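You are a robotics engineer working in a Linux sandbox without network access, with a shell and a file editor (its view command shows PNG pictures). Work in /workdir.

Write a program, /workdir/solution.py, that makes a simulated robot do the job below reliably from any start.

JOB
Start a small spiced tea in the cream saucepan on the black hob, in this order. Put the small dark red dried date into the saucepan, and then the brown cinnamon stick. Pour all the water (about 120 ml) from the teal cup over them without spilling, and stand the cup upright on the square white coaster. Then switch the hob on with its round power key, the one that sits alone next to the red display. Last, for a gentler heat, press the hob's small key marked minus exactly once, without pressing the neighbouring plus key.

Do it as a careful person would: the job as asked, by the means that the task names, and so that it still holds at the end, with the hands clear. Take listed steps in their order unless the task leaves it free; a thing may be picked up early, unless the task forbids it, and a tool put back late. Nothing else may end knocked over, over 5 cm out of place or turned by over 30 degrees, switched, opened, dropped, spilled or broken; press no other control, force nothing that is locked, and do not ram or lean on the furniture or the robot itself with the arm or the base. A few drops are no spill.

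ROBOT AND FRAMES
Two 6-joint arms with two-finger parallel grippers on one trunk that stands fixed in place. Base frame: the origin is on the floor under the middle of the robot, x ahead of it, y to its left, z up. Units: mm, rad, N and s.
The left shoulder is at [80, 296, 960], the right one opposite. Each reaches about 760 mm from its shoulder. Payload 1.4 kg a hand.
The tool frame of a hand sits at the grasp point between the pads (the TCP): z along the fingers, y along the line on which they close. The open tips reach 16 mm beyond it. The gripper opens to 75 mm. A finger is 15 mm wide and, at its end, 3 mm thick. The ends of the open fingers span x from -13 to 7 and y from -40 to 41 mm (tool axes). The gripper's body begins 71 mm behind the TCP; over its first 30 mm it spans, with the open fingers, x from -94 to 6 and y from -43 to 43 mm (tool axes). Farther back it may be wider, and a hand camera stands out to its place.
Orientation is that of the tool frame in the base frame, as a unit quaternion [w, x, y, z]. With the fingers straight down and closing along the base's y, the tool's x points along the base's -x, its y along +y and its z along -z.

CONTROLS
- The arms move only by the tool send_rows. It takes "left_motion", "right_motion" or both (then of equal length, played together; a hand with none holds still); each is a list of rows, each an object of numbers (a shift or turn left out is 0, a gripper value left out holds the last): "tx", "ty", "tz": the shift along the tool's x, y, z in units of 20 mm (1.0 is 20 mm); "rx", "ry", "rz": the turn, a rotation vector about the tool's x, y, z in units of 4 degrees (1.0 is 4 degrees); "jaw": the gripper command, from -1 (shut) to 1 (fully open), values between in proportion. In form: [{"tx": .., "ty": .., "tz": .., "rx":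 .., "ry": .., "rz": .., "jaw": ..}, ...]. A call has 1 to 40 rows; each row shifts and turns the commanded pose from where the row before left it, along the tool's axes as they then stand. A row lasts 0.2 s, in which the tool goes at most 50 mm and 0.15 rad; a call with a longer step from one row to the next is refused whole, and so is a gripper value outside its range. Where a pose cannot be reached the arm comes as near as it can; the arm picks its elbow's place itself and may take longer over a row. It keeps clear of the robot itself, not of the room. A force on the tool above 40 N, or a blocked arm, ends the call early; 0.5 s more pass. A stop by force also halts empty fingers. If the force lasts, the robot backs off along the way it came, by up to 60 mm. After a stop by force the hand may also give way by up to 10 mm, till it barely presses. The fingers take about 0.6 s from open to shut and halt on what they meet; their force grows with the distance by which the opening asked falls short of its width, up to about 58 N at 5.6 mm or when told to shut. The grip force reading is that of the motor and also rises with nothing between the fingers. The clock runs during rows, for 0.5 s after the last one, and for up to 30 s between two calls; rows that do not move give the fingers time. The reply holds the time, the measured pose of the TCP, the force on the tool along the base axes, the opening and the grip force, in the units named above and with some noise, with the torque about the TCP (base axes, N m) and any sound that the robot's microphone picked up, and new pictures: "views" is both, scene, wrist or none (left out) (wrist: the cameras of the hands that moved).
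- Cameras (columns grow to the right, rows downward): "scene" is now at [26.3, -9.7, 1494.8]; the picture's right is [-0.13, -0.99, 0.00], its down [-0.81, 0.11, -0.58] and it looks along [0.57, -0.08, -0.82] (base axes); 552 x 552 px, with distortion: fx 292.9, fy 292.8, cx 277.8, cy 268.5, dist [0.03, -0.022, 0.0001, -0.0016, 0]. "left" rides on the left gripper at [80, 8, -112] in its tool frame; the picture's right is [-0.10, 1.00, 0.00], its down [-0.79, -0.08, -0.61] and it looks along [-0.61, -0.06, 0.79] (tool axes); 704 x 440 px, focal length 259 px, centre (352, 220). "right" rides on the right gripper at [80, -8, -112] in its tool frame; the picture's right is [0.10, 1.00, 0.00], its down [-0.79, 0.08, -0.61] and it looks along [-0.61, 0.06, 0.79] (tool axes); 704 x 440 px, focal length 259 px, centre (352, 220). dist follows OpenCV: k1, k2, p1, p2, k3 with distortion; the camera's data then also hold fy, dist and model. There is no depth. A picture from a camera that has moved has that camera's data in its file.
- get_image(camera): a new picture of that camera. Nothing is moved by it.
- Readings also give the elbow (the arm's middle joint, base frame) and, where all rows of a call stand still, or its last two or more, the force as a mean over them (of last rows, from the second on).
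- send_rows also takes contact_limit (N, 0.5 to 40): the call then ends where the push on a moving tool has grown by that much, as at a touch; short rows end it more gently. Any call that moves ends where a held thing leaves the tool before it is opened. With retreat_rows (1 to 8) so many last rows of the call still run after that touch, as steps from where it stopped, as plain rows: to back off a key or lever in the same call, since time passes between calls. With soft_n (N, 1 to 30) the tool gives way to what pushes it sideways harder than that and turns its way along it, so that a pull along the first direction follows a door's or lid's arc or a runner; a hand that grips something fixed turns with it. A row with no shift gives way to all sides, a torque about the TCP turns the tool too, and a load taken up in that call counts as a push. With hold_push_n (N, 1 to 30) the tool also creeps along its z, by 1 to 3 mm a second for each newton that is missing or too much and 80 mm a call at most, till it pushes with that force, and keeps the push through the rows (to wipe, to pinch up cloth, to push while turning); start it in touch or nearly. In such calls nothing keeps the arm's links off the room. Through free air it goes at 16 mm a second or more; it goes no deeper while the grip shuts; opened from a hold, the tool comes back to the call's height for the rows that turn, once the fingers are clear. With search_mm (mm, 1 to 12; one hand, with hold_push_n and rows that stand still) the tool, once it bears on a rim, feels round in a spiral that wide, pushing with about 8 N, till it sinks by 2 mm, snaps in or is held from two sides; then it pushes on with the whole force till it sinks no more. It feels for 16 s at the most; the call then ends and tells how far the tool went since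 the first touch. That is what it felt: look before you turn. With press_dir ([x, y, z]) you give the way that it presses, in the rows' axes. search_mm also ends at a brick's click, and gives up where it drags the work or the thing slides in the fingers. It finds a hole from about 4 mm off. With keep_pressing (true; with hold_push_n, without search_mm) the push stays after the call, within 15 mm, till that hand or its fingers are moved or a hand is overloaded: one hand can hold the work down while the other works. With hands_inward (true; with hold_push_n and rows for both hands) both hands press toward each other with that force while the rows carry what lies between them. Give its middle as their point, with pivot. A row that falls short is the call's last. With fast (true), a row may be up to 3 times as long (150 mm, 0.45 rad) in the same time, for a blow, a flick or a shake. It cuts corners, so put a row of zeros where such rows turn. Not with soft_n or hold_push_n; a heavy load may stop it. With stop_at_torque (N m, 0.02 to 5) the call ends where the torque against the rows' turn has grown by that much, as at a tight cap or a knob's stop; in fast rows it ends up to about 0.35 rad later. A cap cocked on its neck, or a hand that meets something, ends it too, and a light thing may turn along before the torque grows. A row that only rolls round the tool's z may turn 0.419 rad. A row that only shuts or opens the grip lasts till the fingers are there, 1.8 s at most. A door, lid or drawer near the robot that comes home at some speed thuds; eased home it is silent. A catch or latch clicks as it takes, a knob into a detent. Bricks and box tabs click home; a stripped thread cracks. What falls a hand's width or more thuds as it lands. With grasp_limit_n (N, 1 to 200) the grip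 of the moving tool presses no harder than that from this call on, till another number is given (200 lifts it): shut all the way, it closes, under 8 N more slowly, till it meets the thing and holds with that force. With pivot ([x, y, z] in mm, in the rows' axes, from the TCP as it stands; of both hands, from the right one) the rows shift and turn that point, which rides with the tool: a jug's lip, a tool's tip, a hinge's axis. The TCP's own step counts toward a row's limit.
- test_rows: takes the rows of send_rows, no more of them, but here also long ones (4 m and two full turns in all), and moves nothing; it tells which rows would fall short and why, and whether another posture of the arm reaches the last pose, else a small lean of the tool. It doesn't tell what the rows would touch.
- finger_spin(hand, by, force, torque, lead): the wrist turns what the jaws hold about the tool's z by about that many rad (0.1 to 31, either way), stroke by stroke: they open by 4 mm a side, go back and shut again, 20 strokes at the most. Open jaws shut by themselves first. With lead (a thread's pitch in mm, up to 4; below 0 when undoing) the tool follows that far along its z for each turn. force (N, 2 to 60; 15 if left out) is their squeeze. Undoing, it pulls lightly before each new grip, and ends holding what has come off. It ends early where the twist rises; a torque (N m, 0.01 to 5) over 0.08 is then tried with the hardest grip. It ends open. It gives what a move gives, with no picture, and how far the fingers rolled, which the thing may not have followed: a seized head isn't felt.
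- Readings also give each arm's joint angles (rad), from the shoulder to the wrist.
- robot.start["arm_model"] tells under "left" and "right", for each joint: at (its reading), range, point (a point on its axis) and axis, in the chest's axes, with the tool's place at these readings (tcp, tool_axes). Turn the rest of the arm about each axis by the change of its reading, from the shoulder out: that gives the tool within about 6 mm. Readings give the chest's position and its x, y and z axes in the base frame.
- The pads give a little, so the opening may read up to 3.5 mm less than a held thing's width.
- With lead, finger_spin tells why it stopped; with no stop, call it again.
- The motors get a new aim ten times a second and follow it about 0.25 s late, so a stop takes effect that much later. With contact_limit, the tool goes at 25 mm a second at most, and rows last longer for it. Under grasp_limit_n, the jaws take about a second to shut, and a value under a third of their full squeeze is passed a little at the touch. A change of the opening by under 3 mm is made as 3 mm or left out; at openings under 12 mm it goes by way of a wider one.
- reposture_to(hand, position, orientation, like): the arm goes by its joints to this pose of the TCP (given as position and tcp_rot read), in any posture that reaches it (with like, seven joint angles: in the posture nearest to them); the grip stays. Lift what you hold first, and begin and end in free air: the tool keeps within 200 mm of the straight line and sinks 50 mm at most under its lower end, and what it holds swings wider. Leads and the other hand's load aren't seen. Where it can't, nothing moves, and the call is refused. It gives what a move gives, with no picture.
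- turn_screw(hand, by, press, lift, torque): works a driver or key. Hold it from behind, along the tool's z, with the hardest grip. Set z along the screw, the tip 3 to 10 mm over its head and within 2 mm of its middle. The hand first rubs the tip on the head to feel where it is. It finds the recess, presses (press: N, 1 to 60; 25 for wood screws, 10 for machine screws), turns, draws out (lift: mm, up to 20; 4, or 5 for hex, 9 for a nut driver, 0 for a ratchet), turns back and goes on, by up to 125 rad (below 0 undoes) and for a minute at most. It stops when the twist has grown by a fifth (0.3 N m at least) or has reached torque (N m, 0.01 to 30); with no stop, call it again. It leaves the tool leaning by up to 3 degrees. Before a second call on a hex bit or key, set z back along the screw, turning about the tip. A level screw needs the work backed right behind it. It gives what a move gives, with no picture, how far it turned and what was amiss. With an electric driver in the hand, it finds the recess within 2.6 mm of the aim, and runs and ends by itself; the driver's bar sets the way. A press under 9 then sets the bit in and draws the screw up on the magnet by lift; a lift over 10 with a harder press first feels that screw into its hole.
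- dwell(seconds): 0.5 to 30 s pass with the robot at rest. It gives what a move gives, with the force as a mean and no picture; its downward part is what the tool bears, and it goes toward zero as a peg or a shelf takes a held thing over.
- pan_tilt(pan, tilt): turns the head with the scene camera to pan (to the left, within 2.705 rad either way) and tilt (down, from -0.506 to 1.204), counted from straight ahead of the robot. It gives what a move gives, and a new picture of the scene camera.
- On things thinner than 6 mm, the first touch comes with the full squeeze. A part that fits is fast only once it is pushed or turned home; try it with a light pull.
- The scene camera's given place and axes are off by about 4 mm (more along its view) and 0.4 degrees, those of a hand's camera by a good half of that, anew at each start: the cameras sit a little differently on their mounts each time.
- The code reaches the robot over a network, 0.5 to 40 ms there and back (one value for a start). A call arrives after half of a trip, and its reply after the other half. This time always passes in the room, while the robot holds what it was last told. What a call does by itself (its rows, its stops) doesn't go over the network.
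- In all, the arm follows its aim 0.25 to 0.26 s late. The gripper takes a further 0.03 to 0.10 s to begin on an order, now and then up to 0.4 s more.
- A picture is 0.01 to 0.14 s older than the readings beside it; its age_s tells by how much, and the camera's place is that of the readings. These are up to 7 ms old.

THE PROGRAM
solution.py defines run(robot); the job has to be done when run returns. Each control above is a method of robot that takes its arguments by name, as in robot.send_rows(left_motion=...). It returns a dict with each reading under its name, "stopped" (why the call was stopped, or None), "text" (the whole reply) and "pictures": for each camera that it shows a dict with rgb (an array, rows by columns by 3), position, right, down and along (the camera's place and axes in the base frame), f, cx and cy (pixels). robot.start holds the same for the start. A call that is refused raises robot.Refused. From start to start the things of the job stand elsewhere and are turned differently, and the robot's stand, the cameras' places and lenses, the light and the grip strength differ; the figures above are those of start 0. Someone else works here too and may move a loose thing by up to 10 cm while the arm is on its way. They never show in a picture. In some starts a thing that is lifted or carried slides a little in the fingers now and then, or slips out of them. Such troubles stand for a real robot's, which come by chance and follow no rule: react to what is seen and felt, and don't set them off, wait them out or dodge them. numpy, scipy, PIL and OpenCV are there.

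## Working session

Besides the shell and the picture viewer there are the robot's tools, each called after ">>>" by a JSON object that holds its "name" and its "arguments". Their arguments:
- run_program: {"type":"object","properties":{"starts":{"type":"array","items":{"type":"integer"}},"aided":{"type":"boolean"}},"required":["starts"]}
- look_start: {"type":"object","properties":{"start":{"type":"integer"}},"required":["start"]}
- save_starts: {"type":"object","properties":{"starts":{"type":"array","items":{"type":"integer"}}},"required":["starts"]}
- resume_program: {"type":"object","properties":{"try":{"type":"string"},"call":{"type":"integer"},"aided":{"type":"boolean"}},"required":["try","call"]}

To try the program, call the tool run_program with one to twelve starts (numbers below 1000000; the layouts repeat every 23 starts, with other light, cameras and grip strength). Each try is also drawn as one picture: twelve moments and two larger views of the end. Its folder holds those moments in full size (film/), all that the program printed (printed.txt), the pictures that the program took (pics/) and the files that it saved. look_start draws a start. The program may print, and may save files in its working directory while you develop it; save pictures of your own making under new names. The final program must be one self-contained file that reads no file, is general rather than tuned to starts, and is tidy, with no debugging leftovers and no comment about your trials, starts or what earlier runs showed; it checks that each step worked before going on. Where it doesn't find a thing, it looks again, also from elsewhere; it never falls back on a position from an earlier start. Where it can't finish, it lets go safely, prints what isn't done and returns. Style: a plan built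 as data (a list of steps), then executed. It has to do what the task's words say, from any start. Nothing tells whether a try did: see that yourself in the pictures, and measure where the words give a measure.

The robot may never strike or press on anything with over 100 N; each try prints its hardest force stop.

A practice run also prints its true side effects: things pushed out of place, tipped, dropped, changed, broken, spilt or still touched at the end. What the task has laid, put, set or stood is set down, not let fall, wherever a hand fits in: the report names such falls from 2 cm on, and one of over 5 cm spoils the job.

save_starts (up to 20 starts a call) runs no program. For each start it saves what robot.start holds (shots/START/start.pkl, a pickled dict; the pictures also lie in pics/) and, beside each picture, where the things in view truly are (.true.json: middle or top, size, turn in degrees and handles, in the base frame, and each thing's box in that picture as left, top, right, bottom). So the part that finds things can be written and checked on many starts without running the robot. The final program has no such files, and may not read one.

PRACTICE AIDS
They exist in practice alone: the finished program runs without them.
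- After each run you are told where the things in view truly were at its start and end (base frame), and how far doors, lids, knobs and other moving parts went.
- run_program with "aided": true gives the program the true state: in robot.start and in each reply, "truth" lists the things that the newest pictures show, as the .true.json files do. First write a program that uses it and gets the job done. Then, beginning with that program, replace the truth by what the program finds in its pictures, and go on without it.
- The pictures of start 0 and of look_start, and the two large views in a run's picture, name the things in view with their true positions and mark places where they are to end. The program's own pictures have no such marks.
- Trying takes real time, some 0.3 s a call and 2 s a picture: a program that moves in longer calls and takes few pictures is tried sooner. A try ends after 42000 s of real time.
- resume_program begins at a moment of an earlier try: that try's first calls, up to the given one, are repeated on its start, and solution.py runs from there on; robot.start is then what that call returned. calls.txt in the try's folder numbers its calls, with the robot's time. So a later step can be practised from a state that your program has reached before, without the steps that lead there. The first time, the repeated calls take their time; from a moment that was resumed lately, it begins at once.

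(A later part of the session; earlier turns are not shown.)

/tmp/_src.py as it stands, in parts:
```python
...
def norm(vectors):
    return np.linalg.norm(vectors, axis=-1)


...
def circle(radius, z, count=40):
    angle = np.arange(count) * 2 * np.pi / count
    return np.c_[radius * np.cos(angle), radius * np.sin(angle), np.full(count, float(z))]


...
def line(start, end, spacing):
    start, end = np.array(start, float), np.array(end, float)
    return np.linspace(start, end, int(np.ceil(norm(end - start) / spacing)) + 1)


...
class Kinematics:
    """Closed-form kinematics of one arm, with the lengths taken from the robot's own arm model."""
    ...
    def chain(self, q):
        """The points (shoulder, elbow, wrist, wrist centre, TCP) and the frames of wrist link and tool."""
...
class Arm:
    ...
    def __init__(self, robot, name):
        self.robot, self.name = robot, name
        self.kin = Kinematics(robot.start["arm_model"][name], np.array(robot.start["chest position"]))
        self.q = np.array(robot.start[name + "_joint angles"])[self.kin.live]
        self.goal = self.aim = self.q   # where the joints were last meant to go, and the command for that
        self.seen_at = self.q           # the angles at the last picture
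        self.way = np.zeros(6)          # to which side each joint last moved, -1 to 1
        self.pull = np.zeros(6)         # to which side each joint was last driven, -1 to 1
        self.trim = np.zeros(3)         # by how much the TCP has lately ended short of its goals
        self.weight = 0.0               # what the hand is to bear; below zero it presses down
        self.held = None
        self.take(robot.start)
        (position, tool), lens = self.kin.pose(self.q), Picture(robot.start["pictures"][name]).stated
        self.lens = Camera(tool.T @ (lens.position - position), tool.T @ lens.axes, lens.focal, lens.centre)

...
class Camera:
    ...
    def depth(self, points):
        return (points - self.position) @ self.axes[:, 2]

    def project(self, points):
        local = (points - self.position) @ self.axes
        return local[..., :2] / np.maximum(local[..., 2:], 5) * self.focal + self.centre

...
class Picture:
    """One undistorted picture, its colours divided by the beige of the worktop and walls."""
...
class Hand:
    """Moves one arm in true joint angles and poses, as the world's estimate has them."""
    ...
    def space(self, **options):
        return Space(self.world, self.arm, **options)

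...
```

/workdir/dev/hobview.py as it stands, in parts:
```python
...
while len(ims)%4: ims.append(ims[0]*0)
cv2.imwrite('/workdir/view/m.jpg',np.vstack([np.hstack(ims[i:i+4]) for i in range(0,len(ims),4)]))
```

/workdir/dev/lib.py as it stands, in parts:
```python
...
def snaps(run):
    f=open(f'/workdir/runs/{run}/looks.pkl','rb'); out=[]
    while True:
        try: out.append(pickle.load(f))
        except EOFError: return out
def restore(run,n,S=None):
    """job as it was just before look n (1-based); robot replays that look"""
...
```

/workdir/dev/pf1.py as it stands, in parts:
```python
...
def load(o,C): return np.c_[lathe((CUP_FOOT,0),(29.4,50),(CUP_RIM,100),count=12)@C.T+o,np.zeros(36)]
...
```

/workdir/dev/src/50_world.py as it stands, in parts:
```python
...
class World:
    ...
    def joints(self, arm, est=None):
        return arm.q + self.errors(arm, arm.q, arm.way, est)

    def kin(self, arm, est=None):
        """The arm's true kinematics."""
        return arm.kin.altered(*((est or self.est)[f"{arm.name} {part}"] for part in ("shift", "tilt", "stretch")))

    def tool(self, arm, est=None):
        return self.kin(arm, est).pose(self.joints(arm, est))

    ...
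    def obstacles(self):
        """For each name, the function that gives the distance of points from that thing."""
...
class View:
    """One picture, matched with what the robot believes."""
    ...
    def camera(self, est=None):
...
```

```bash
cd /workdir && cat dev/lib.py; ls dev; cat dev/build.sh; cat dev/x_fault.py; cat dev/t22.py
```

```text
import sys,json,pickle,time,types,glob,os,numpy as np
open('/tmp/_src.py','w').write('\n\n\n'.join(open(f).read().strip('\n') for f in sorted(glob.glob('/workdir/dev/src/*.py')))+'\n')
exec(compile(open('/tmp/_src.py').read(),'/tmp/_src.py','exec'),globals())
exec(open('/workdir/dev/truthlib.py').read())
class Replay:
    def __init__(s,start): s.start=start; s.reply=start
    def send_rows(s,**k): return s.reply
def overlay(view,scale=1):
    w=view.world; im=np.ascontiguousarray(np.clip(view.picture.image*[170,160,142],0,255).astype(np.uint8)[...,::-1]); cam=view.camera()
    im[view.robot_mask>0]=im[view.robot_mask>0]//2+np.uint8([60,0,60])
    im=cv2.resize(im,None,fx=scale,fy=scale,interpolation=cv2.INTER_CUBIC); f=lambda p:np.round(((p+.5)*scale-.5)*8).astype(np.int32)
    for n in w.heights:
        P=w.placed(n,KINDS[n].shape if n in KINDS else corners((-145,145),(-175,175),(48,)))
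        if cam.depth(P).min()>10: cv2.polylines(im,[f(hull(cam.project(P)))],True,(0,255,0) if n in w.seen else (0,0,255),1,cv2.LINE_AA,3)
    for s in view.edge_sightings(w.est,3):
        for p in s.pixels: cv2.circle(im,f(p).tolist(),10,(255,0,255),-1,cv2.LINE_AA,3)
    return im

def snaps(run):
    f=open(f'/workdir/runs/{run}/looks.pkl','rb'); out=[]
    while True:
        try: out.append(pickle.load(f))
        except EOFError: return out
def restore(run,n,S=None):
    """job as it was just before look n (1-based); robot replays that look"""
    s=(S or snaps(run))[n-1]; rob=Replay(pickle.load(open(f'/workdir/runs/{run}/start.pkl','rb'))); job=Job(rob); w=job.world
    w.est.mean,w.est.cov,w.est.blocks=(s['est'][0].copy(),s['est'][1].copy(),dict(s['est'][2])); w.heights=dict(s['heights'])
    for a,d in zip(w.arms,s['arms']):
        a.q,a.way,a.seen_at=d['q'],d['way'],d['seen_at']; a.goal=a.aim=a.q; a.held=d['held'] and Held(*d['held'].values()); a.opening=s['reply'][a.name+'_gripper_width']
    r=dict(s['reply']); r['pictures']={k:dict(p,rgb=cv2.imdecode(p['rgb'],1)) for k,p in r['pictures'].items()}; rob.reply=r
    job.arm=next((a for a in w.arms if a.name==s['arm']),None); job.truth={t['name']:t for t in r.get('truth',[])}
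    return job

def ideal(start):
    """a job whose world is the truth of a saved start, with no arm errors"""
    st=pickle.load(open(f'/workdir/shots/{start}/start.pkl','rb')); job=Job(Replay(st)); w=job.world; T={}
    for f in glob.glob(f'/workdir/shots/{start}/**/*.true.json',recursive=True):
        d=json.load(open(f)); T.update({t['name']:t for t in (d if isinstance(d,list) else d['things'])})
    w.est.reset('level',740,[1]); P=true_places(T); job.P=P
    for a in w.arms:
        for part in w.ARM_ERRORS: w.est.mean[w.est.blocks[a.name+' '+part]]=0
    for n in THINGS:
        if n in P: w.put(n,P[n],48.0 if n=='pan' else 0.0)
    return job
base.py
build.sh
camerr.py
col.py
db.pkl
e1.py
e2.py
e3.py
ed.py
errm.py
fake.py
feas.py
fit1.py
fk1.py
fr2.py
fr3.py
fric.py
hobview.py
hooks.py
last.py
lg.sh
lib.py
mkresume.py
mont.py
pf1.py
pf2.py
pf3.py
pnp0.py
poses.pkl
src
t1.py
t10.py
t11.py
t12.py
t13.py
t14.py
t15.py
t15v.py
t16.py
t17.py
t18.py
t19.py
t2.py
t20.py
t21.py
t22.py
t23.py
t24.py
t25.py
t3.py
t4.py
t5.py
t6.py
t7.py
t8.py
t9.py
tab.py
tr.sh
truthlib.py
v2.py
v3.py
v4.py
v5.py
vis0.py
x_cup.py
x_e1.py
x_fault.py
x_fric.py
x_regrip.py
x_resume.py
x_self.py
#!/bin/sh
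# build.sh [dev [extra.py]]
cd /workdir
python3 - "$@" <<'P'
import sys,glob
s='\n\n\n'.join(open(f).read().strip('\n') for f in sorted(glob.glob('dev/src/*.py')))+'\n'
s=s.replace('\n\n\n    # ----','\n\n    # ----')
if len(sys.argv)>1:
    s+=open('dev/truthlib.py').read()+open('dev/hooks.py').read()+''.join(open(f).read() for f in sys.argv[2:])
open('solution.py','w').write(s)
P
python3 -c "import ast;ast.parse(open('solution.py').read())" && wc -l solution.py
_DONE={"date","stick"}; _RG=[None]
def _rg(w):
    if _RG[0] is None: _RG[0]=np.random.default_rng(int(abs(w.robot.start['pictures']['scene']['position'][0])*1e4))
    return _RG[0]
_travel0=Hand.travel
def _travel(h,goal,margin=35):
    a=h.arm; n=a.held and a.held.name
    if n in('date','stick') and n not in _DONE:
        _DONE.add(n); h.back_off(); path=[h.q,*h.space().route(h.q,goal,margin)]
        t=_rg(h.world).uniform(*{'date':(0,0.5),'stick':(0.3,0.7)}[n])*(len(path)-1); i=int(t)
        h.go([*path[1:i+1],path[i]+(t-i)*(path[i+1]-path[i])]); log('FAULT drop',n,h.pose[0].round())
        a.grip(35); a.grip(0,14); h.check_hold()
    return _travel0(h,goal,margin)
Hand.travel=_travel
_ci0=Job.close_in
def _ci(job,hand,name,*a,**k):
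    w=job.world; tag=name+'!'
    if name=='pan' and w.holder('cup'): _shift(w,name)
    return _ci0(job,hand,name,*a,**k)
_la0=Job.look_again
def _la(job,hand,name):
    if name=='coaster': _shift(job.world,name)
    return _la0(job,hand,name)
Job.look_again=_la
def _shift(w,name):
    tag=name+'!'
    if tag not in _DONE:
        _DONE.add(tag); r=_rg(w)
        for _ in range(300):
            an=r.uniform(0,6.3); d=r.uniform(*((20,45) if name=='pan' else (50,100)))*np.array([np.cos(an),np.sin(an),0]); p=w.pose(name)[0]+d
            if name=='pan' or min(f(*(p+5*Z)) for n,f in w.obstacles().items() if n!=name and n!='robot')>65 and p[0]>240: break
        w.est.mean[w.est.blocks[name][:2]]+=d[:2]; log('FAULT belief',name,d.round())
Job.close_in=_ci
"""things that moved while not held"""
from lib import *
N={'dried jujube':'date','cinnamon quill':'stick','tooth mug':'cup','blank coaster':'coaster','saucepan':'pan'}
for run in sys.argv[1:]:
    last={}; was=set(); out=[]
    for i,s in enumerate(snaps(run),1):
        was|={a['held']['name'] for a in s['arms'] if a['held']}
        for t in s['reply'].get('truth',[]):
            n=N.get(t['name'])
            if n and n not in was:
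                c=np.array(t['centre'])
                if n in last and norm(c-last[n])>1.5: out.append('look%d t%.0f %s by %s'%(i,s['reply']['time_s'],n,(c-last[n]).round()))
                last[n]=c
    print(run,out)
```

```bash
cd /workdir && cat dev/src/80_cup* dev/src/90_run*; cat dev/hooks.py 2>/dev/null | head -150
```

```text
    # ------------------------------------------------------------ the cup

    def standing_pose(self, name, heading, origin, frame):
        """The tool's pose when a cup with this pose in the hand stands upright in the cup's or the coaster's place."""
        foot = self.world.pose(name)[0] + Z * COASTER_HEIGHT * (name == "coaster")
        tool = turn(2, heading) @ np.swapaxes(frame, -1, -2)
        return foot - (tool @ origin[..., None])[..., 0], tool

    @staticmethod
    def cup_grip(pitch, height):
        """The cup's pose in a hand that comes down on it from the side by `pitch`, camera uppermost."""
        frame = np.swapaxes(pointing(0.0, np.pi / 2 - pitch, 0.0, np.pi), -1, -2)
        return -frame[..., 2] * np.asarray(height)[..., None], frame

    def take_cup(self):
        hand = self.use(*(self.world.pose(name)[0] for name in ("cup", "coaster", "pan")))
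        hand.back_off()
        hand.arm.grip(OPEN)

        def plan():
            space = hand.space(without=("cup",))

            def cost(x):
                total = 25 * abs(x[:, 2] - 48 * DEG) + 0.2 * abs(x[:, 3] - 55)
                for name, heading, share in (("cup", x[:, 0], 1.0), ("coaster", x[:, 1], 0.5)):
                    position, tool = self.standing_pose(name, heading, *self.cup_grip(x[:, 2], x[:, 3]))
                    for back in (0, 45, 95):
                        total += share * space.pose_cost(position - back * tool[..., 2], tool, 20, 12)
                return total

            heading, _, pitch, height = usable(search(cost, (-3.5, -3.5, 35 * DEG, 45), (3.5, 3.5, 60 * DEG, 68), 28))

            def posture(back):
                position, tool = self.standing_pose("cup", heading, *self.cup_grip(pitch, height))
                return hand.joints(position - back * tool[:, 2], tool)
            return posture

        posture = self.close_in(hand, "cup", plan, (100, 60, 35))
        hand.creep([posture(0)], 0.3, within=3)
        self.grasp(hand, "cup")
        hand.withdraw(50 * Z, 0.4)
        hand.look()
        return hand

    def check_cup_grip(self, hand):
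        """Put the cup back, to be taken anew, if it has slid so far that the fingers are at its rim."""
        origin, frame = self.world.in_hand(hand.arm)
        if -origin @ frame[:, 2] > self.HIGHEST_GRIP:
            self.put_back(hand)
            raise Again("the cup has slid too far in the fingers")

    def plan_pour(self, hand):
        """A function from the number of a tilt in POURING to joint angles.

        They keep the cup's lip low over the pan, and its foot, from which water may drip, over the pan as well.
        """
        space, now, (origin, frame) = hand.space(), hand.q, self.world.in_hand(hand.arm)
        frame = frame @ turn(2, np.arctan2(frame[2, 1], frame[2, 0]))

        def pose(x, tilt):
            tipped = turn(2, x[..., 3]) @ turn(1, tilt)
            tool = tipped @ turn(2, x[..., 4]) @ frame.T
            lip = self.world.pose("pan")[0] + PAN_HEIGHT * Z + x[..., :3]
            return lip - tipped @ (CUP_RIM, 0, CUP_HEIGHT) - tool @ origin, tool

        def rate(x, tilt):
            q, far = hand.kin.joints(*pose(x, tilt))
            total = space.cost(q, far, 20) + 400 * excess(abs(q[:, 5] - now[5]), 1.6)
            if tilt < self.SAFE_TILT:
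                return q, total + 3 * norm(q - now) ** 2 + 0.3 * excess(90 - x[:, 2])
            lip, ahead = x[:, :2], turn(2, x[:, 3])[:, :2, 0]
            lands, drips = norm(lip + 20 * ahead), norm(lip - CUP_HEIGHT * np.sin(tilt) * ahead)
            return q, (total + 0.04 * (lands + x[:, 2]) + excess(np.maximum(lands, norm(lip)), 55)
                       + 0.3 * excess(drips, 68) * (tilt < 95 * DEG))

        stages = self.POURING[::4]
        chain = usable(search_chain(rate, stages, (-150, -150, 0, -4, -1.7), (100, 100, 130, 4, 1.7)))
        chain[:, 3] = np.unwrap(chain[:, 3])
        course = interp1d(stages, chain, axis=0)(self.POURING)
        for x, tilt in zip(course, self.POURING):
            higher = x + np.outer(np.arange(0, 80, 3), (0, 0, 1, 0, 0))
            x[:] = higher[rate(higher, tilt)[1].argmin()]
        return lambda number: hand.joints(*pose(course[number], self.POURING[number]))

    def pour(self):
        world = self.world
        self.find("cup", "coaster", "pan")
        hand = self.holding("cup") or self.take_cup()
        self.check_cup_grip(hand)
        tipped = self.close_in(hand, "pan", lambda: self.plan_pour(hand), (0,))
        self.check_cup_grip(hand)
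        hand.creep([tipped(number) for number in range(1, len(self.POURING))], 0.3, free=False)
        hand.arm.weight = WEIGHTS["cup"]
        self.robot.dwell(seconds=4.0)
        tool = hand.pose[1]
        hand.back_off()
        if not self.sees(hand, "cup") or (tool @ world.in_hand(hand.arm)[1])[2, 2] > np.cos(98 * DEG):
            raise Again("the cup may not have been tipped right over")
        world.cup_full = False

    def plan_standing(self, hand):
        """A function from height to joint angles that hold the cup upright over the coaster's middle."""
        space = hand.space(opening=OPEN, load=())

        def pose(heading, height):
            position, tool = self.standing_pose("coaster", heading, *self.world.in_hand(hand.arm))
            return position + height * Z, tool

        def cost(x):
            position, tool = pose(x[:, 0], 0)
            return (space.pose_cost(position, tool, 20, 10) + space.pose_cost(position + 60 * Z, tool, 30)
                    + space.pose_cost(position - 95 * tool[..., 2], tool, 20)
                    + 5 * norm(hand.kin.joints(position, tool)[0] - hand.q))

        heading, = usable(search(cost, [-np.pi], [np.pi], 6))
        return lambda height: hand.joints(*pose(heading, height))

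    def on_coaster(self):
        return not self.holding("cup") and norm(self.world.est["cup"][:2] - self.world.est["coaster"][:2]) < 15

    def stand_cup(self):
        world = self.world
        self.find("cup", "coaster")
        if self.on_coaster():
            return
        hand = self.holding("cup") or self.take_cup()
        self.look_again(hand, "coaster")
        posture = self.close_in(hand, "coaster", lambda: self.plan_standing(hand), (60,), may_hide=True)
        self.set_down(hand, posture)
        for name in ("cup", "coaster"):
            if not self.sees(hand, name):
                self.look_again(hand, name)
        if not self.on_coaster():
            raise Again("the cup does not stand on the middle of the coaster")

    # ------------------------------------------------------------ the keys

    def plan_press(self, hand, key):
        """A function from height to joint angles that hold the corner of the shut fingertips over a key."""
        world, space = self.world, hand.space(without=("hob",))

        def pose(x, height):
            tool = pointing(x[..., 0], x[..., 1])
            return world.placed("hob", KEYS[key]) + height * Z - tool @ (1, 0, 16), tool

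        def cost(x):
            return (sum(space.pose_cost(*pose(x, height), 25) for height in (0, 80)) + 15 * abs(x[:, 1] - 0.3)
                    + 3 * abs(hand.kin.joints(*pose(x, 0))[0][:, 5]))

        choice = usable(search(cost, (-2.5, 0.2), (2.5, 0.8), 10))
        return lambda height: hand.joints(*pose(choice, height))

    def press(self, key):
        """Press a key once. It is pressed again, harder, only if it has not clicked and the display is the same."""
        world = self.world
        if key in self.pressed:
            return
        hand = self.use(*world.placed("hob", np.array(list(KEYS.values()))))
        hand.back_off()
        hand.arm.grip(0)
        posture, sighted = self.plan_press(hand, key), False
        hand.travel(posture(80))
        for force in self.KEY_FORCES:
            for height in (80, 50, 35):
                hand.go([posture(height)], 0.5, within=3)
                before = hand.look().digit()
                sighted |= key in world.seen
            if not sighted:
                raise Again(f"the {key} key does not show in front of the fingers")
            hand.go([posture(18)], 0.4, within=2)
            clicked = "click" in hand.tap(posture(0), posture(35), force)["text"]
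            hand.trail = [posture(80), posture(35)]
            if differ(before, hand.look().digit()) or clicked:
                self.pressed.add(key)
                return
            hand.back_off()
        raise Failed(f"the {key} key does not answer")
# ---------------------------------------------------------------- the plan

@dataclass(frozen=True)
class Step:
    what: str
    skill: object
    arguments: tuple = ()


PLAN = [
    Step("find the things", Job.survey),
    Step("put the date into the saucepan", Job.put_in_pan, ("date",)),
    Step("put the cinnamon stick into the saucepan", Job.put_in_pan, ("stick",)),
    Step("pour the water over them", Job.pour),
    Step("stand the cup on the coaster", Job.stand_cup),
    Step("switch the hob on", Job.press, ("power",)),
    Step("press minus once", Job.press, ("minus",)),
    Step("take the hands away", Job.clear_hands),
]
ATTEMPTS = 6


def carry_out(job, step):
    for _ in range(ATTEMPTS):
        try:
            return step.skill(job, *step.arguments)
        except Again as trouble:
            print(f"Trying again to {step.what}: {trouble}.")
            job.take_stock()
    raise Failed("it went amiss too often")


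def run(robot):
    job = Job(robot)
    for number, step in enumerate(PLAN):
        try:
            carry_out(job, step)
        except (Failed, robot.Refused) as reason:
            print(f"Stopping, as {reason}. Not done: " + "; ".join(left.what for left in PLAN[number:]) + ".")
            with suppress(Failed, robot.Refused):
                carry_out(job, Step("let go safely", Job.give_up))
            return
    print("The tea is started.")


# ================= DEV HOOKS
import time as _t, sys as _s, traceback as _tb, pickle as _pk
_T={}; _L=open('log.txt','w'); _N=[0]; _F=open('looks.pkl','wb')
def log(*a): print(*a,file=_L,flush=True)
def _who(k=2):
    f=_s._getframe(k); out=[]
    while f and len(out)<4:
        if f.f_code.co_name not in('<lambda>','_send','_look','send','follow','_go','_search','_fol'): out.append(f.f_code.co_name)
        f=f.f_back
    return '<'.join(out[:3])
def _overlay(view,scale=1):
    w=view.world; im=np.ascontiguousarray(np.clip(view.picture.image*[170,160,142],0,255).astype(np.uint8)[...,::-1]); cam=view.camera()
    e=cv2.morphologyEx(view.robot_mask,cv2.MORPH_GRADIENT,np.ones((2,2),np.uint8)); im[e>0]=(200,0,200); f=lambda p:np.round(p*8).astype(np.int32)
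    for n in w.heights:
        P=w.placed(n,KINDS[n].shape if n in KINDS else corners((-145,145),(-175,175),(48,)))
        if cam.depth(P).min()>10: cv2.polylines(im,[f(hull(cam.project(P)))],True,(0,255,0) if n in w.seen else (0,0,255),1,cv2.LINE_AA,3)
    return im
_look0=World.look
def _look(w,*src):
    a=src[-1] if src else None; b=w.tool(a)[0] if a else None; t=_t.process_time()
    snap=dict(est=(w.est.mean.copy(),w.est.cov.copy(),dict(w.est.blocks)),heights=dict(w.heights),arm=a and a.name,arms=[dict(q=x.q,way=x.way,seen_at=x.seen_at,held=x.held and vars(x.held)) for x in w.arms])
    v=_look0(w,*src); r=w.arms[0].reply; rr=dict(r); rr['pictures']={k:dict(p,rgb=cv2.imencode('.png',np.ascontiguousarray(p['rgb']))[1]) for k,p in r['pictures'].items()}; snap['reply']=rr; _pk.dump(snap,_F); _F.flush()
    pass; _T.update({t['name']:t for t in r.get('truth',[])}); _N[0]+=1
    cv2.imwrite('v%02d.jpg'%_N[0],_overlay(v))
    c=_T.get('tooth mug')
    if c and w.holder('cup'): o,F=w.pose('cup'); log('      cup true',c['centre'],'tilt',c.get('tilt'),'est',(o+F[:,2]*50).round(),'tilt %.0f'%np.degrees(np.arccos(F[2,2])))
    held=''.join(' %s slip %s'%(x.held.name,np.round(w.est[x.held.name+' slip']/[1,1,1,DEG,DEG,DEG]).astype(int)) for x in w.arms if x.held)
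    log('LOOK%02d'%_N[0],a.name[0] if a else 's',_who(),report(w,_T,THINGS) if _T else sorted(w.seen),('shift %s'%(w.tool(a)[0]-b).round(1)) if a else '',held)
    return v
World.look=_look
_send0=Arm.send
def _send(a,rows,**o):
    st=_send0(a,rows,**o); r=a.reply; _T.update({t['name']:t for t in r.get('truth',[])})
    extra=[l for l in r['text'].split('\n') if 'sound' in l.lower() or 'heard' in l.lower()]
    log('  %5.1f'%r['time_s'],a.name[0],_who(),len(rows),o or '',np.round(r[a.name+'_position']).astype(int),'w%.1f g%.0f'%(a.opening,r[a.name+'_grip_force']),'F',np.round(r[a.name+'_ft_force']).astype(int),st or '',*extra)
    return st
Arm.send=_send
_go0=Hand.go
def _go(h,path,*a,**k):
    _go0(h,path,*a,**k); p,R=h.pose; p1,R1=h.kin.pose(path[-1]); log('      at',p.round().astype(int),'off',(p-p1).round(1),'%.1fdeg'%np.degrees(norm(rotation_vector(R.T@R1))),'gap %.0f/%.0f'%tuple(h.space().gaps(h.q)),'q',h.q.round(2))
Hand.go=_go
_search0=search
def search(*a,**k):
    t=_t.process_time(); x,c=_search0(*a,**k); log('    search',_who(),'cost %.1f'%c,np.round(x,2) if len(x)<9 else '','%.1fs'%(_t.process_time()-t)); return x,c
_sc0=search_chain
def search_chain(*a,**k):
    t=_t.process_time(); x,c=_sc0(*a,**k); log('    chain',_who(),'cost %.1f'%c,np.round(x[[0,2,-1]],1).tolist(),'%.1fs'%(_t.process_time()-t)); return x,c
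_run0=run
def run(robot):
    _pk.dump(robot.start,open('start.pkl','wb'))
    try: _run0(robot)
    except Exception: _tb.print_exc(limit=-4)
    print('cpu %.0f s, looks %d'%(_t.process_time(),_N[0]))
```

```bash
cd /workdir/dev && cat > t26.py <<'E'
"""truth of the stick and date once they are in the pan"""
from lib import *
for run in sys.argv[1:]:
    print(run); last={}
    for i,s in enumerate(snaps(run),1):
        for t in s['reply'].get('truth',[]):
            if t['name'] in('dried jujube','cinnamon quill'):
                c=np.array(t['centre']); key=(tuple(c),t.get('tilt'))
                if c[2]>790 and not any(a['held'] and a['held']['name'][0]=={'d':'d','c':'s'}[t['name'][0]] for a in s['arms']) and last.get(t['name'])!=key:
                    print('  ',i,'t%.0f'%s['reply']['time_s'],t['name'][:5],c,{k:v for k,v in t.items() if k in('tilt','turn','yaw','size')}); last[t['name']]=key
E
python3 t26.py 026_start60 026_start63 026_start59 024_start42 024_start43 024_start44; ls ../runs/026_start60/film; cat ../runs/026_start60/printed.txt
```

```text
026_start60
   10 t70 dried [664.  32. 801.] {'size': [21.0, 29.0, 18.0], 'yaw': -121.0, 'tilt': 0}
   16 t110 cinna [629.  41. 808.] {'size': [12.0, 70.0, 12.0], 'yaw': -108.0, 'tilt': 16}
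   23 t167 dried [665.  32. 801.] {'size': [21.0, 29.0, 18.0], 'yaw': -121.0, 'tilt': 0}
026_start63
   10 t63 dried [ 439. -392.  801.] {'size': [21.0, 29.0, 18.0], 'yaw': -149.0, 'tilt': 0}
   21 t141 cinna [ 428. -356.  807.] {'size': [12.0, 70.0, 12.0], 'yaw': 9.0, 'tilt': 16}
026_start59
   11 t73 dried [663.  37. 801.] {'size': [21.0, 29.0, 18.0], 'yaw': -120.0, 'tilt': 0}
   17 t113 cinna [637.  48. 809.] {'size': [12.0, 70.0, 12.0], 'yaw': 60.0, 'tilt': 19}
   36 t260 cinna [636.  48. 809.] {'size': [12.0, 70.0, 12.0], 'yaw': 60.0, 'tilt': 18}
   37 t265 dried [664.  37. 801.] {'size': [21.0, 29.0, 18.0], 'yaw': -120.0, 'tilt': 0}
024_start42
   10 t67 dried [706.  65. 801.] {'size': [21.0, 29.0, 18.0], 'yaw': 67.0, 'tilt': 0}
   16 t113 cinna [711. 107. 798.] {'size': [12.0, 70.0, 12.0], 'yaw': -110.0, 'tilt': 0}
   23 t169 cinna [713. 111. 798.] {'size': [12.0, 70.0, 12.0], 'yaw': -115.0, 'tilt': 0}
024_start43
   10 t68 dried [695.  67. 801.] {'size': [21.0, 29.0, 18.0], 'yaw': 72.0, 'tilt': 0}
   16 t112 cinna [722. 103. 798.] {'size': [12.0, 70.0, 12.0], 'yaw': -153.0, 'tilt': 0}
   22 t169 cinna [723. 104. 798.] {'size': [12.0, 70.0, 12.0], 'yaw': -153.0, 'tilt': 0}
024_start44
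   10 t67 dried [660. 103. 801.] {'size': [21.0, 29.0, 18.0], 'yaw': -104.0, 'tilt': 0}
   16 t111 cinna [651. 138. 798.] {'size': [12.0, 70.0, 12.0], 'yaw': 46.0, 'tilt': 0}
   23 t172 cinna [666. 154. 798.] {'size': [12.0, 70.0, 12.0], 'yaw': 48.0, 'tilt': 0}
00_0s.png
01_12s.png
02_25s.png
03_43s.png
04_62s.png
05_86s.png
06_105s.png
07_137s.png
08_157s.png
09_179s.png
10_234s.png
11_260s.png
The tea is started.
cpu 40 s, looks 43
```

```bash
cd /workdir/dev && cat > t27.py <<'E'
from lib import *
run='026_start63'; S=snaps(run)
for n in (12,13,17):
    job=restore(run,n,S); w=job.world; h=job.hands[1]; sp=h.space(without=('stick',))
    q=h.q; (sh,elbow,wrist,centre,tcp),_,tool=sp.kin.chain(q)
    print(n,'q',q.round(2),'motor',h.arm.q.round(3),'elbow',elbow.round(),'wrist',wrist.round(),'centre',centre.round(),'tcp',tcp.round(),'z',tool[:,2].round(2),'x',tool[:,0].round(2))
    print('  limits',h.arm.kin.low.round(2),h.arm.kin.high.round(2))
    hand=sp.hand[:,:3]@tool.T+tcp; links=wrist+(elbow-wrist)*sp.LINKS
    P=np.vstack([hand,links,centre]); R=np.r_[sp.hand[:,3],np.full(9,42.)]
    for name,f in w.obstacles().items():
        d=f(*P.T)-R; i=d.argmin()
        if d[i]<70: print('   ',name,d[i].round(1),'idx',i,len(hand),P[i].round(),sp.hand[i].round() if i<len(hand) else 'link')
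E
python3 t27.py; grep -n "blocked" ../runs/*/log.txt | head -20; sed -n 25,40p ../runs/026_start63/calls.txt
```

```text
12 q [0.75 0.73 1.77 1.06 1.48 0.18] motor [0.749 0.73  1.775 1.037 1.475 0.155] elbow [ 204. -170. 1151.] wrist [349. -38. 994.] centre [329. -58. 925.] tcp [ 237. -114.  790.] z [-0.34 -0.21 -0.92] x [-0.78 -0.48  0.4 ]
  limits [-1.7  -0.8   0.44 -1.51  0.06 -2.03] [1.8  2.03 3.02 1.51 3.08 2.03]
    cup 35.1 idx 1 139 [333. -93. 834.] [-67. -32. -77.  12.]
    stick 22.9 idx 45 139 [ 251. -125.  770.] [-13. -17.  16.   0.]
    robot 29.1 idx 36 139 [ 206. -124.  936.] [  87.    8. -121.   19.]
    kettle's handle 36.4 idx 139 139 [349. -38. 994.] link
13 q [0.75 0.73 1.77 1.04 1.48 0.18] motor [0.75  0.73  1.778 1.021 1.475 0.155] elbow [ 204. -170. 1151.] wrist [348. -37. 993.] centre [329. -57. 925.] tcp [ 238. -112.  787.] z [-0.33 -0.2  -0.92] x [-0.78 -0.49  0.39]
  limits [-1.7  -0.8   0.44 -1.51  0.06 -2.03] [1.8  2.03 3.02 1.51 3.08 2.03]
    cup 36.6 idx 1 139 [334. -91. 832.] [-67. -32. -77.  12.]
    stick 20.5 idx 45 139 [ 252. -123.  768.] [-13. -17.  16.   0.]
    robot 26.9 idx 36 139 [ 206. -123.  933.] [  87.    8. -121.   19.]
    kettle's handle 36.8 idx 139 139 [348. -37. 993.] link
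17 q [0.75 0.73 1.76 1.06 1.48 0.17] motor [0.745 0.731 1.768 1.038 1.477 0.152] elbow [ 205. -169. 1151.] wrist [351. -37. 994.] centre [331. -57. 926.] tcp [ 240. -113.  790.] z [-0.34 -0.21 -0.92] x [-0.78 -0.49  0.39]
  limits [-1.7  -0.8   0.44 -1.51  0.06 -2.03] [1.8  2.03 3.02 1.51 3.08 2.03]
    cup 35.4 idx 1 139 [335. -91. 834.] [-67. -32. -77.  12.]
    stick 23.1 idx 45 139 [ 254. -124.  770.] [-13. -17.  16.   0.]
    robot 30.5 idx 36 139 [ 209. -123.  935.] [  87.    8. -121.   19.]
    kettle 69.0 idx 139 139 [351. -37. 994.] link
    kettle's handle 35.2 idx 139 139 [351. -37. 994.] link
../runs/013_start10/log.txt:238:  314.9 r tap<press<carry_out 29  [ 629 -177  810] w0.0 g44 F [-7 -2  4] stopped in row 20 (right hand): the arm was blocked (hand on something outside); the commanded pose is now the measured one
../runs/026_start63/log.txt:65:   76.6 r go<creep<pick 3  [ 234 -107  790] w34.7 g0 F [-1  0  0] stopped in row 2 (right hand): the arm was blocked; the commanded pose is now the measured one
25 54.4 s send_rows
26 56.3 s send_rows
27 57.7 s send_rows
28 58.8 s send_rows
29 60.5 s send_rows
30 62.2 s send_rows
31 62.9 s send_rows
32 64.1 s send_rows
33 71.3 s send_rows
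34 72.0 s send_rows
35 73.8 s send_rows
36 74.7 s send_rows
37 75.5 s send_rows
38 76.6 s send_rows
39 77.3 s send_rows
40 79.0 s send_rows
```

```bash
cd /workdir && ls runs/026_start63/film runs/026_start63/pics | head -40; python3 - <<'E'
import cv2
a=cv2.imread('/workdir/runs/026_start63/v13.jpg'); a=cv2.resize(a,None,fx=2,fy=2,interpolation=cv2.INTER_CUBIC); cv2.imwrite('/workdir/view/a.jpg',a)
E
```

```text
runs/026_start63/film:
00_0s.png
01_13s.png
02_35s.png
03_64s.png
04_87s.png
05_113s.png
06_153s.png
07_179s.png
08_184s.png
09_234s.png
10_248s.png
11_296s.png

runs/026_start63/pics:
000_left.json
000_left.png
000_right.json
000_right.png
000_scene.json
000_scene.png
007_scene.json
007_scene.png
008_scene.json
008_scene.png
009_scene.json
009_scene.png
011_right.json
011_right.png
014_right.json
014_right.png
018_right.json
018_right.png
020_right.json
020_right.png
026_right.json
026_right.png
030_right.json
030_right.png
033_right.json
```

View /workdir/view/a.jpg

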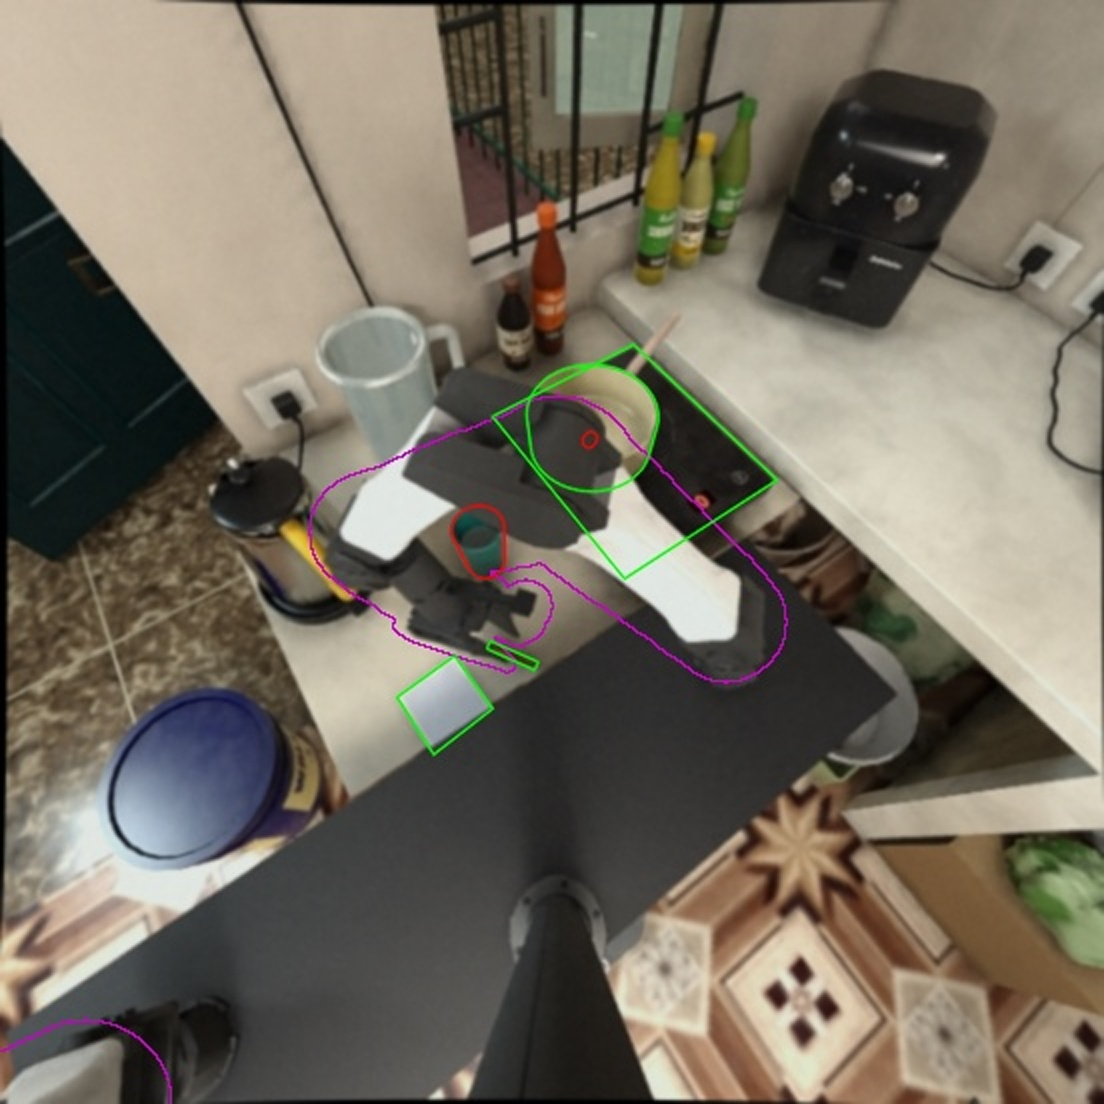

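View /workdir/runs/026_start63/film.png

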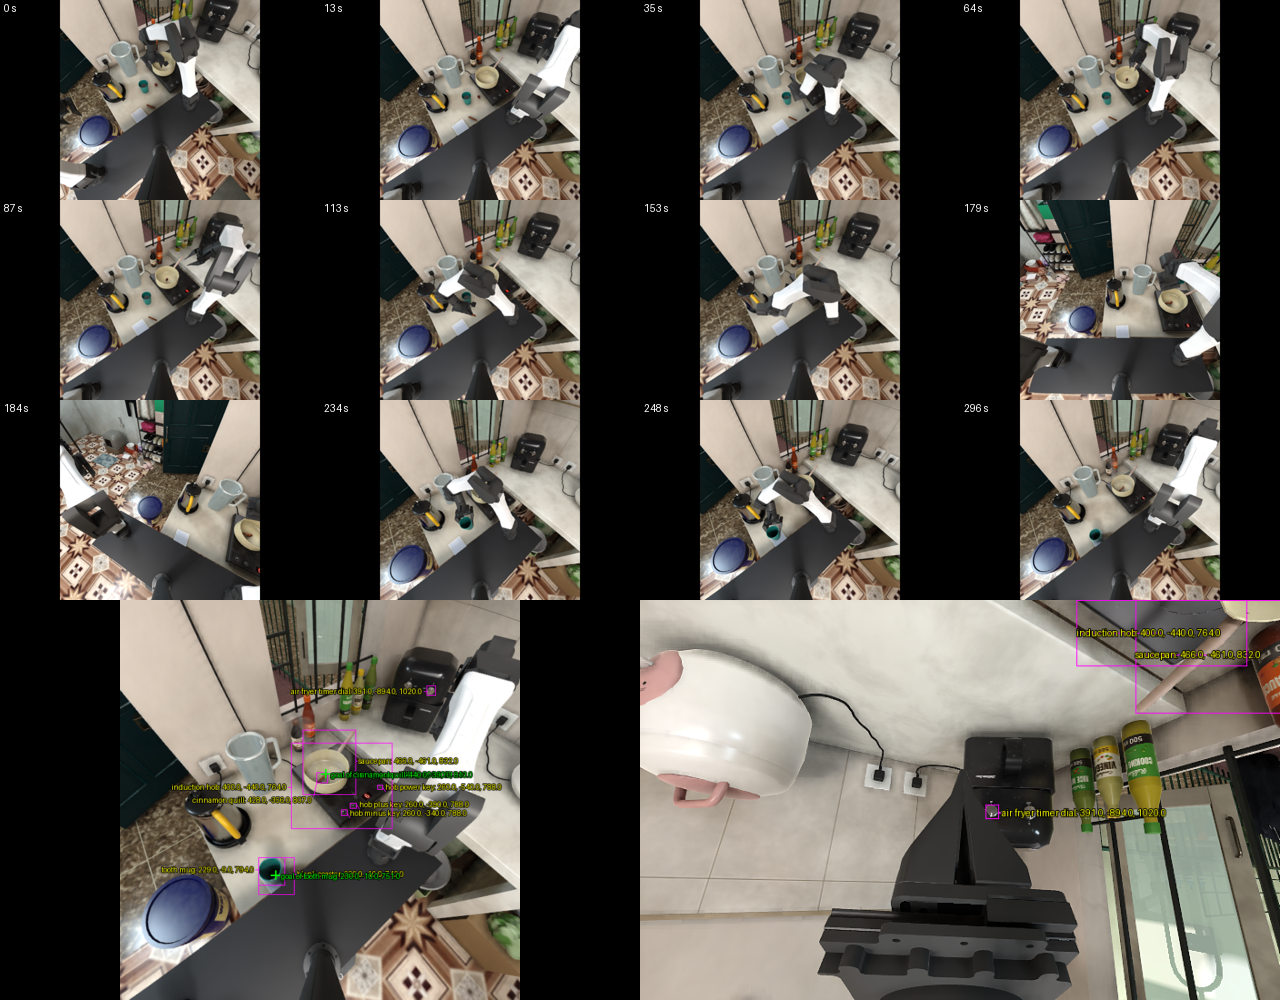

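```bash
cd /workdir/dev && cat > t28.py <<'E'
from lib import *
st=pickle.load(open('/workdir/runs/026_start63/start.pkl','rb')); m=st['arm_model']['right']
for k in m: print(k,np.round(m[k],2).tolist())
k=Kinematics(m,np.array(st['chest position'])); print(k.shoulder,k.upper,k.fore,k.link,k.hand)
# draw wrist skeleton on scene pictures
ims=[]
for run in sys.argv[1:]:
    S=snaps(run)
    for n,s in enumerate(S,1):
        if s['arm'] is None and n>2:
            job=restore(run,n,S); w=job.world; v=View(w,Picture(w.robot.reply['pictures']['scene']),None); cam=v.camera()
            for a in w.arms:
                if norm(a.q-Hand.REST)<0.3: continue
                pts,frame,tool=w.kin(a).chain(w.joints(a)); c=cam.project(pts[3])
                if not((c>60)&(c<490)).all(): continue
                im=np.ascontiguousarray(np.clip(255*(np.clip(v.picture.image*[170,160,142],0,255)/255)**0.6,0,255).astype(np.uint8)[...,::-1])
                x0,y0=(c-60).astype(int); im=cv2.resize(im[y0:y0+120,x0:x0+120],None,fx=4,fy=4,interpolation=cv2.INTER_CUBIC)
                f=lambda p:tuple(np.round((cam.project(p)-(x0,y0)+.5)*4).astype(int).tolist())
                for p,q in zip(pts[1:],pts[2:]): cv2.line(im,f(p),f(q),(0,255,0),1)
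                cv2.line(im,f(pts[3]),f(pts[3]+80*frame[:,2]),(255,0,0),1); cv2.line(im,f(pts[2]),f(pts[2]+50*frame[:,1]),(0,0,255),1)
                for p in pts[2:4]: cv2.circle(im,f(p),int(4*42*cam.focal[0]/cam.depth(p)),(0,255,255),1)
                cv2.putText(im,f'{run} {n}',(3,12),0,.4,(0,0,255)); ims.append(im)
ims=ims[:12]; ims+=[ims[0]*0]*(-len(ims)%4)
cv2.imwrite('/workdir/view/m.jpg',np.vstack([np.hstack(ims[i:i+4]) for i in range(0,len(ims),4)]))
E
python3 t28.py 026_start63 026_start60 026_start59 025_start54 025_start55
```

```text
at [0.0, 0.47, 0.0, 1.63, 1.04, 1.56, -0.01]
range [[-2.58, 3.02], [-1.54, 2.06], [0.0, 0.0], [0.03, 3.05], [-1.54, 1.54], [0.03, 3.11], [-2.06, 2.06]]
point [[60.0, -300.0, -40.9], [80.0, -299.9, 0.0], [80.0, -299.9, 0.0], [198.8, -299.5, 235.8], [440.9, -298.8, 164.8], [480.5, -298.7, 90.9], [441.1, -298.5, 55.5]]
axis [[0.0, 0.0, 1.0], [-0.0, 1.0, 0.0], [0.0, 0.0, 0.0], [-0.0, 1.0, 0.0], [-0.0, 1.0, 0.0], [-1.0, -0.0, -0.0], [0.0, 0.01, -1.0]]Traceback (most recent call last):
  File "/workdir/dev/t28.py", line 3, in <module>
    for k in m: print(k,np.round(m[k],2).tolist())
                        ~~~~~~~~^^^^^^^^
    return _wrapfunc(a, 'round', decimals=decimals, out=out)
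    return _wrapit(obj, method, *args, **kwds)
    result = getattr(arr, method)(*args, **kwds)
numpy._core._exceptions._UFuncOutputCastingError: Cannot cast ufunc 'multiply' output from dtype('float64') to dtype('bool') with casting rule 'same_kind'
```

View /workdir/view/m.jpg

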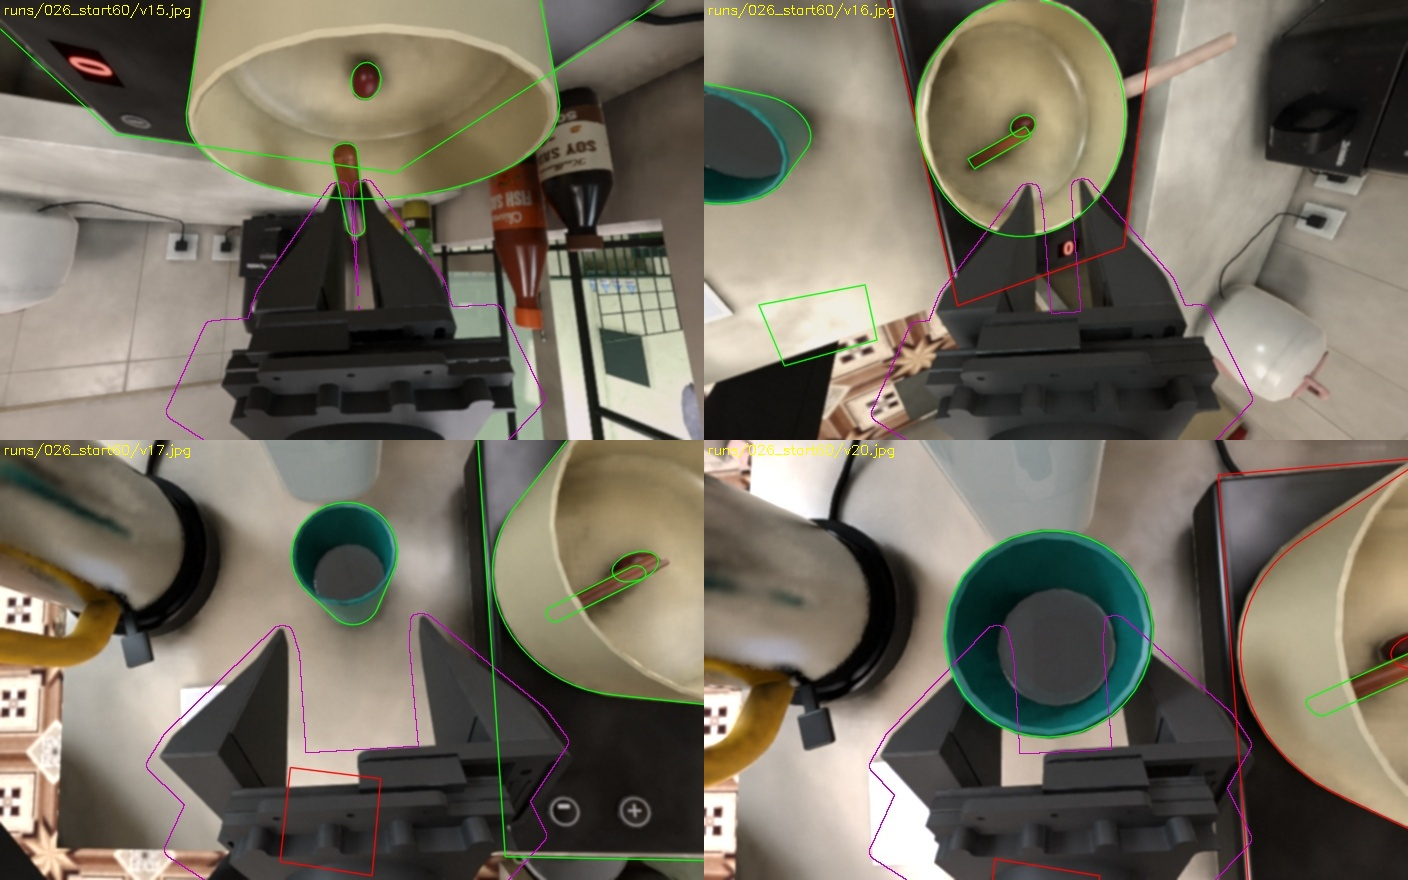

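```bash
cd /workdir/dev && sed -i '/^for k in m: print/d' t28.py && python3 t28.py 026_start63 026_start60 026_start59 025_start54 025_start55
```

```text
[20.0002154  0.        40.9      ] [-3.56928111e-04  0.00000000e+00  2.64036435e+02] [245.06131589   0.          59.9903977 ] 73.99650784440132 [166.29969347  -0.         -44.01899064]
```

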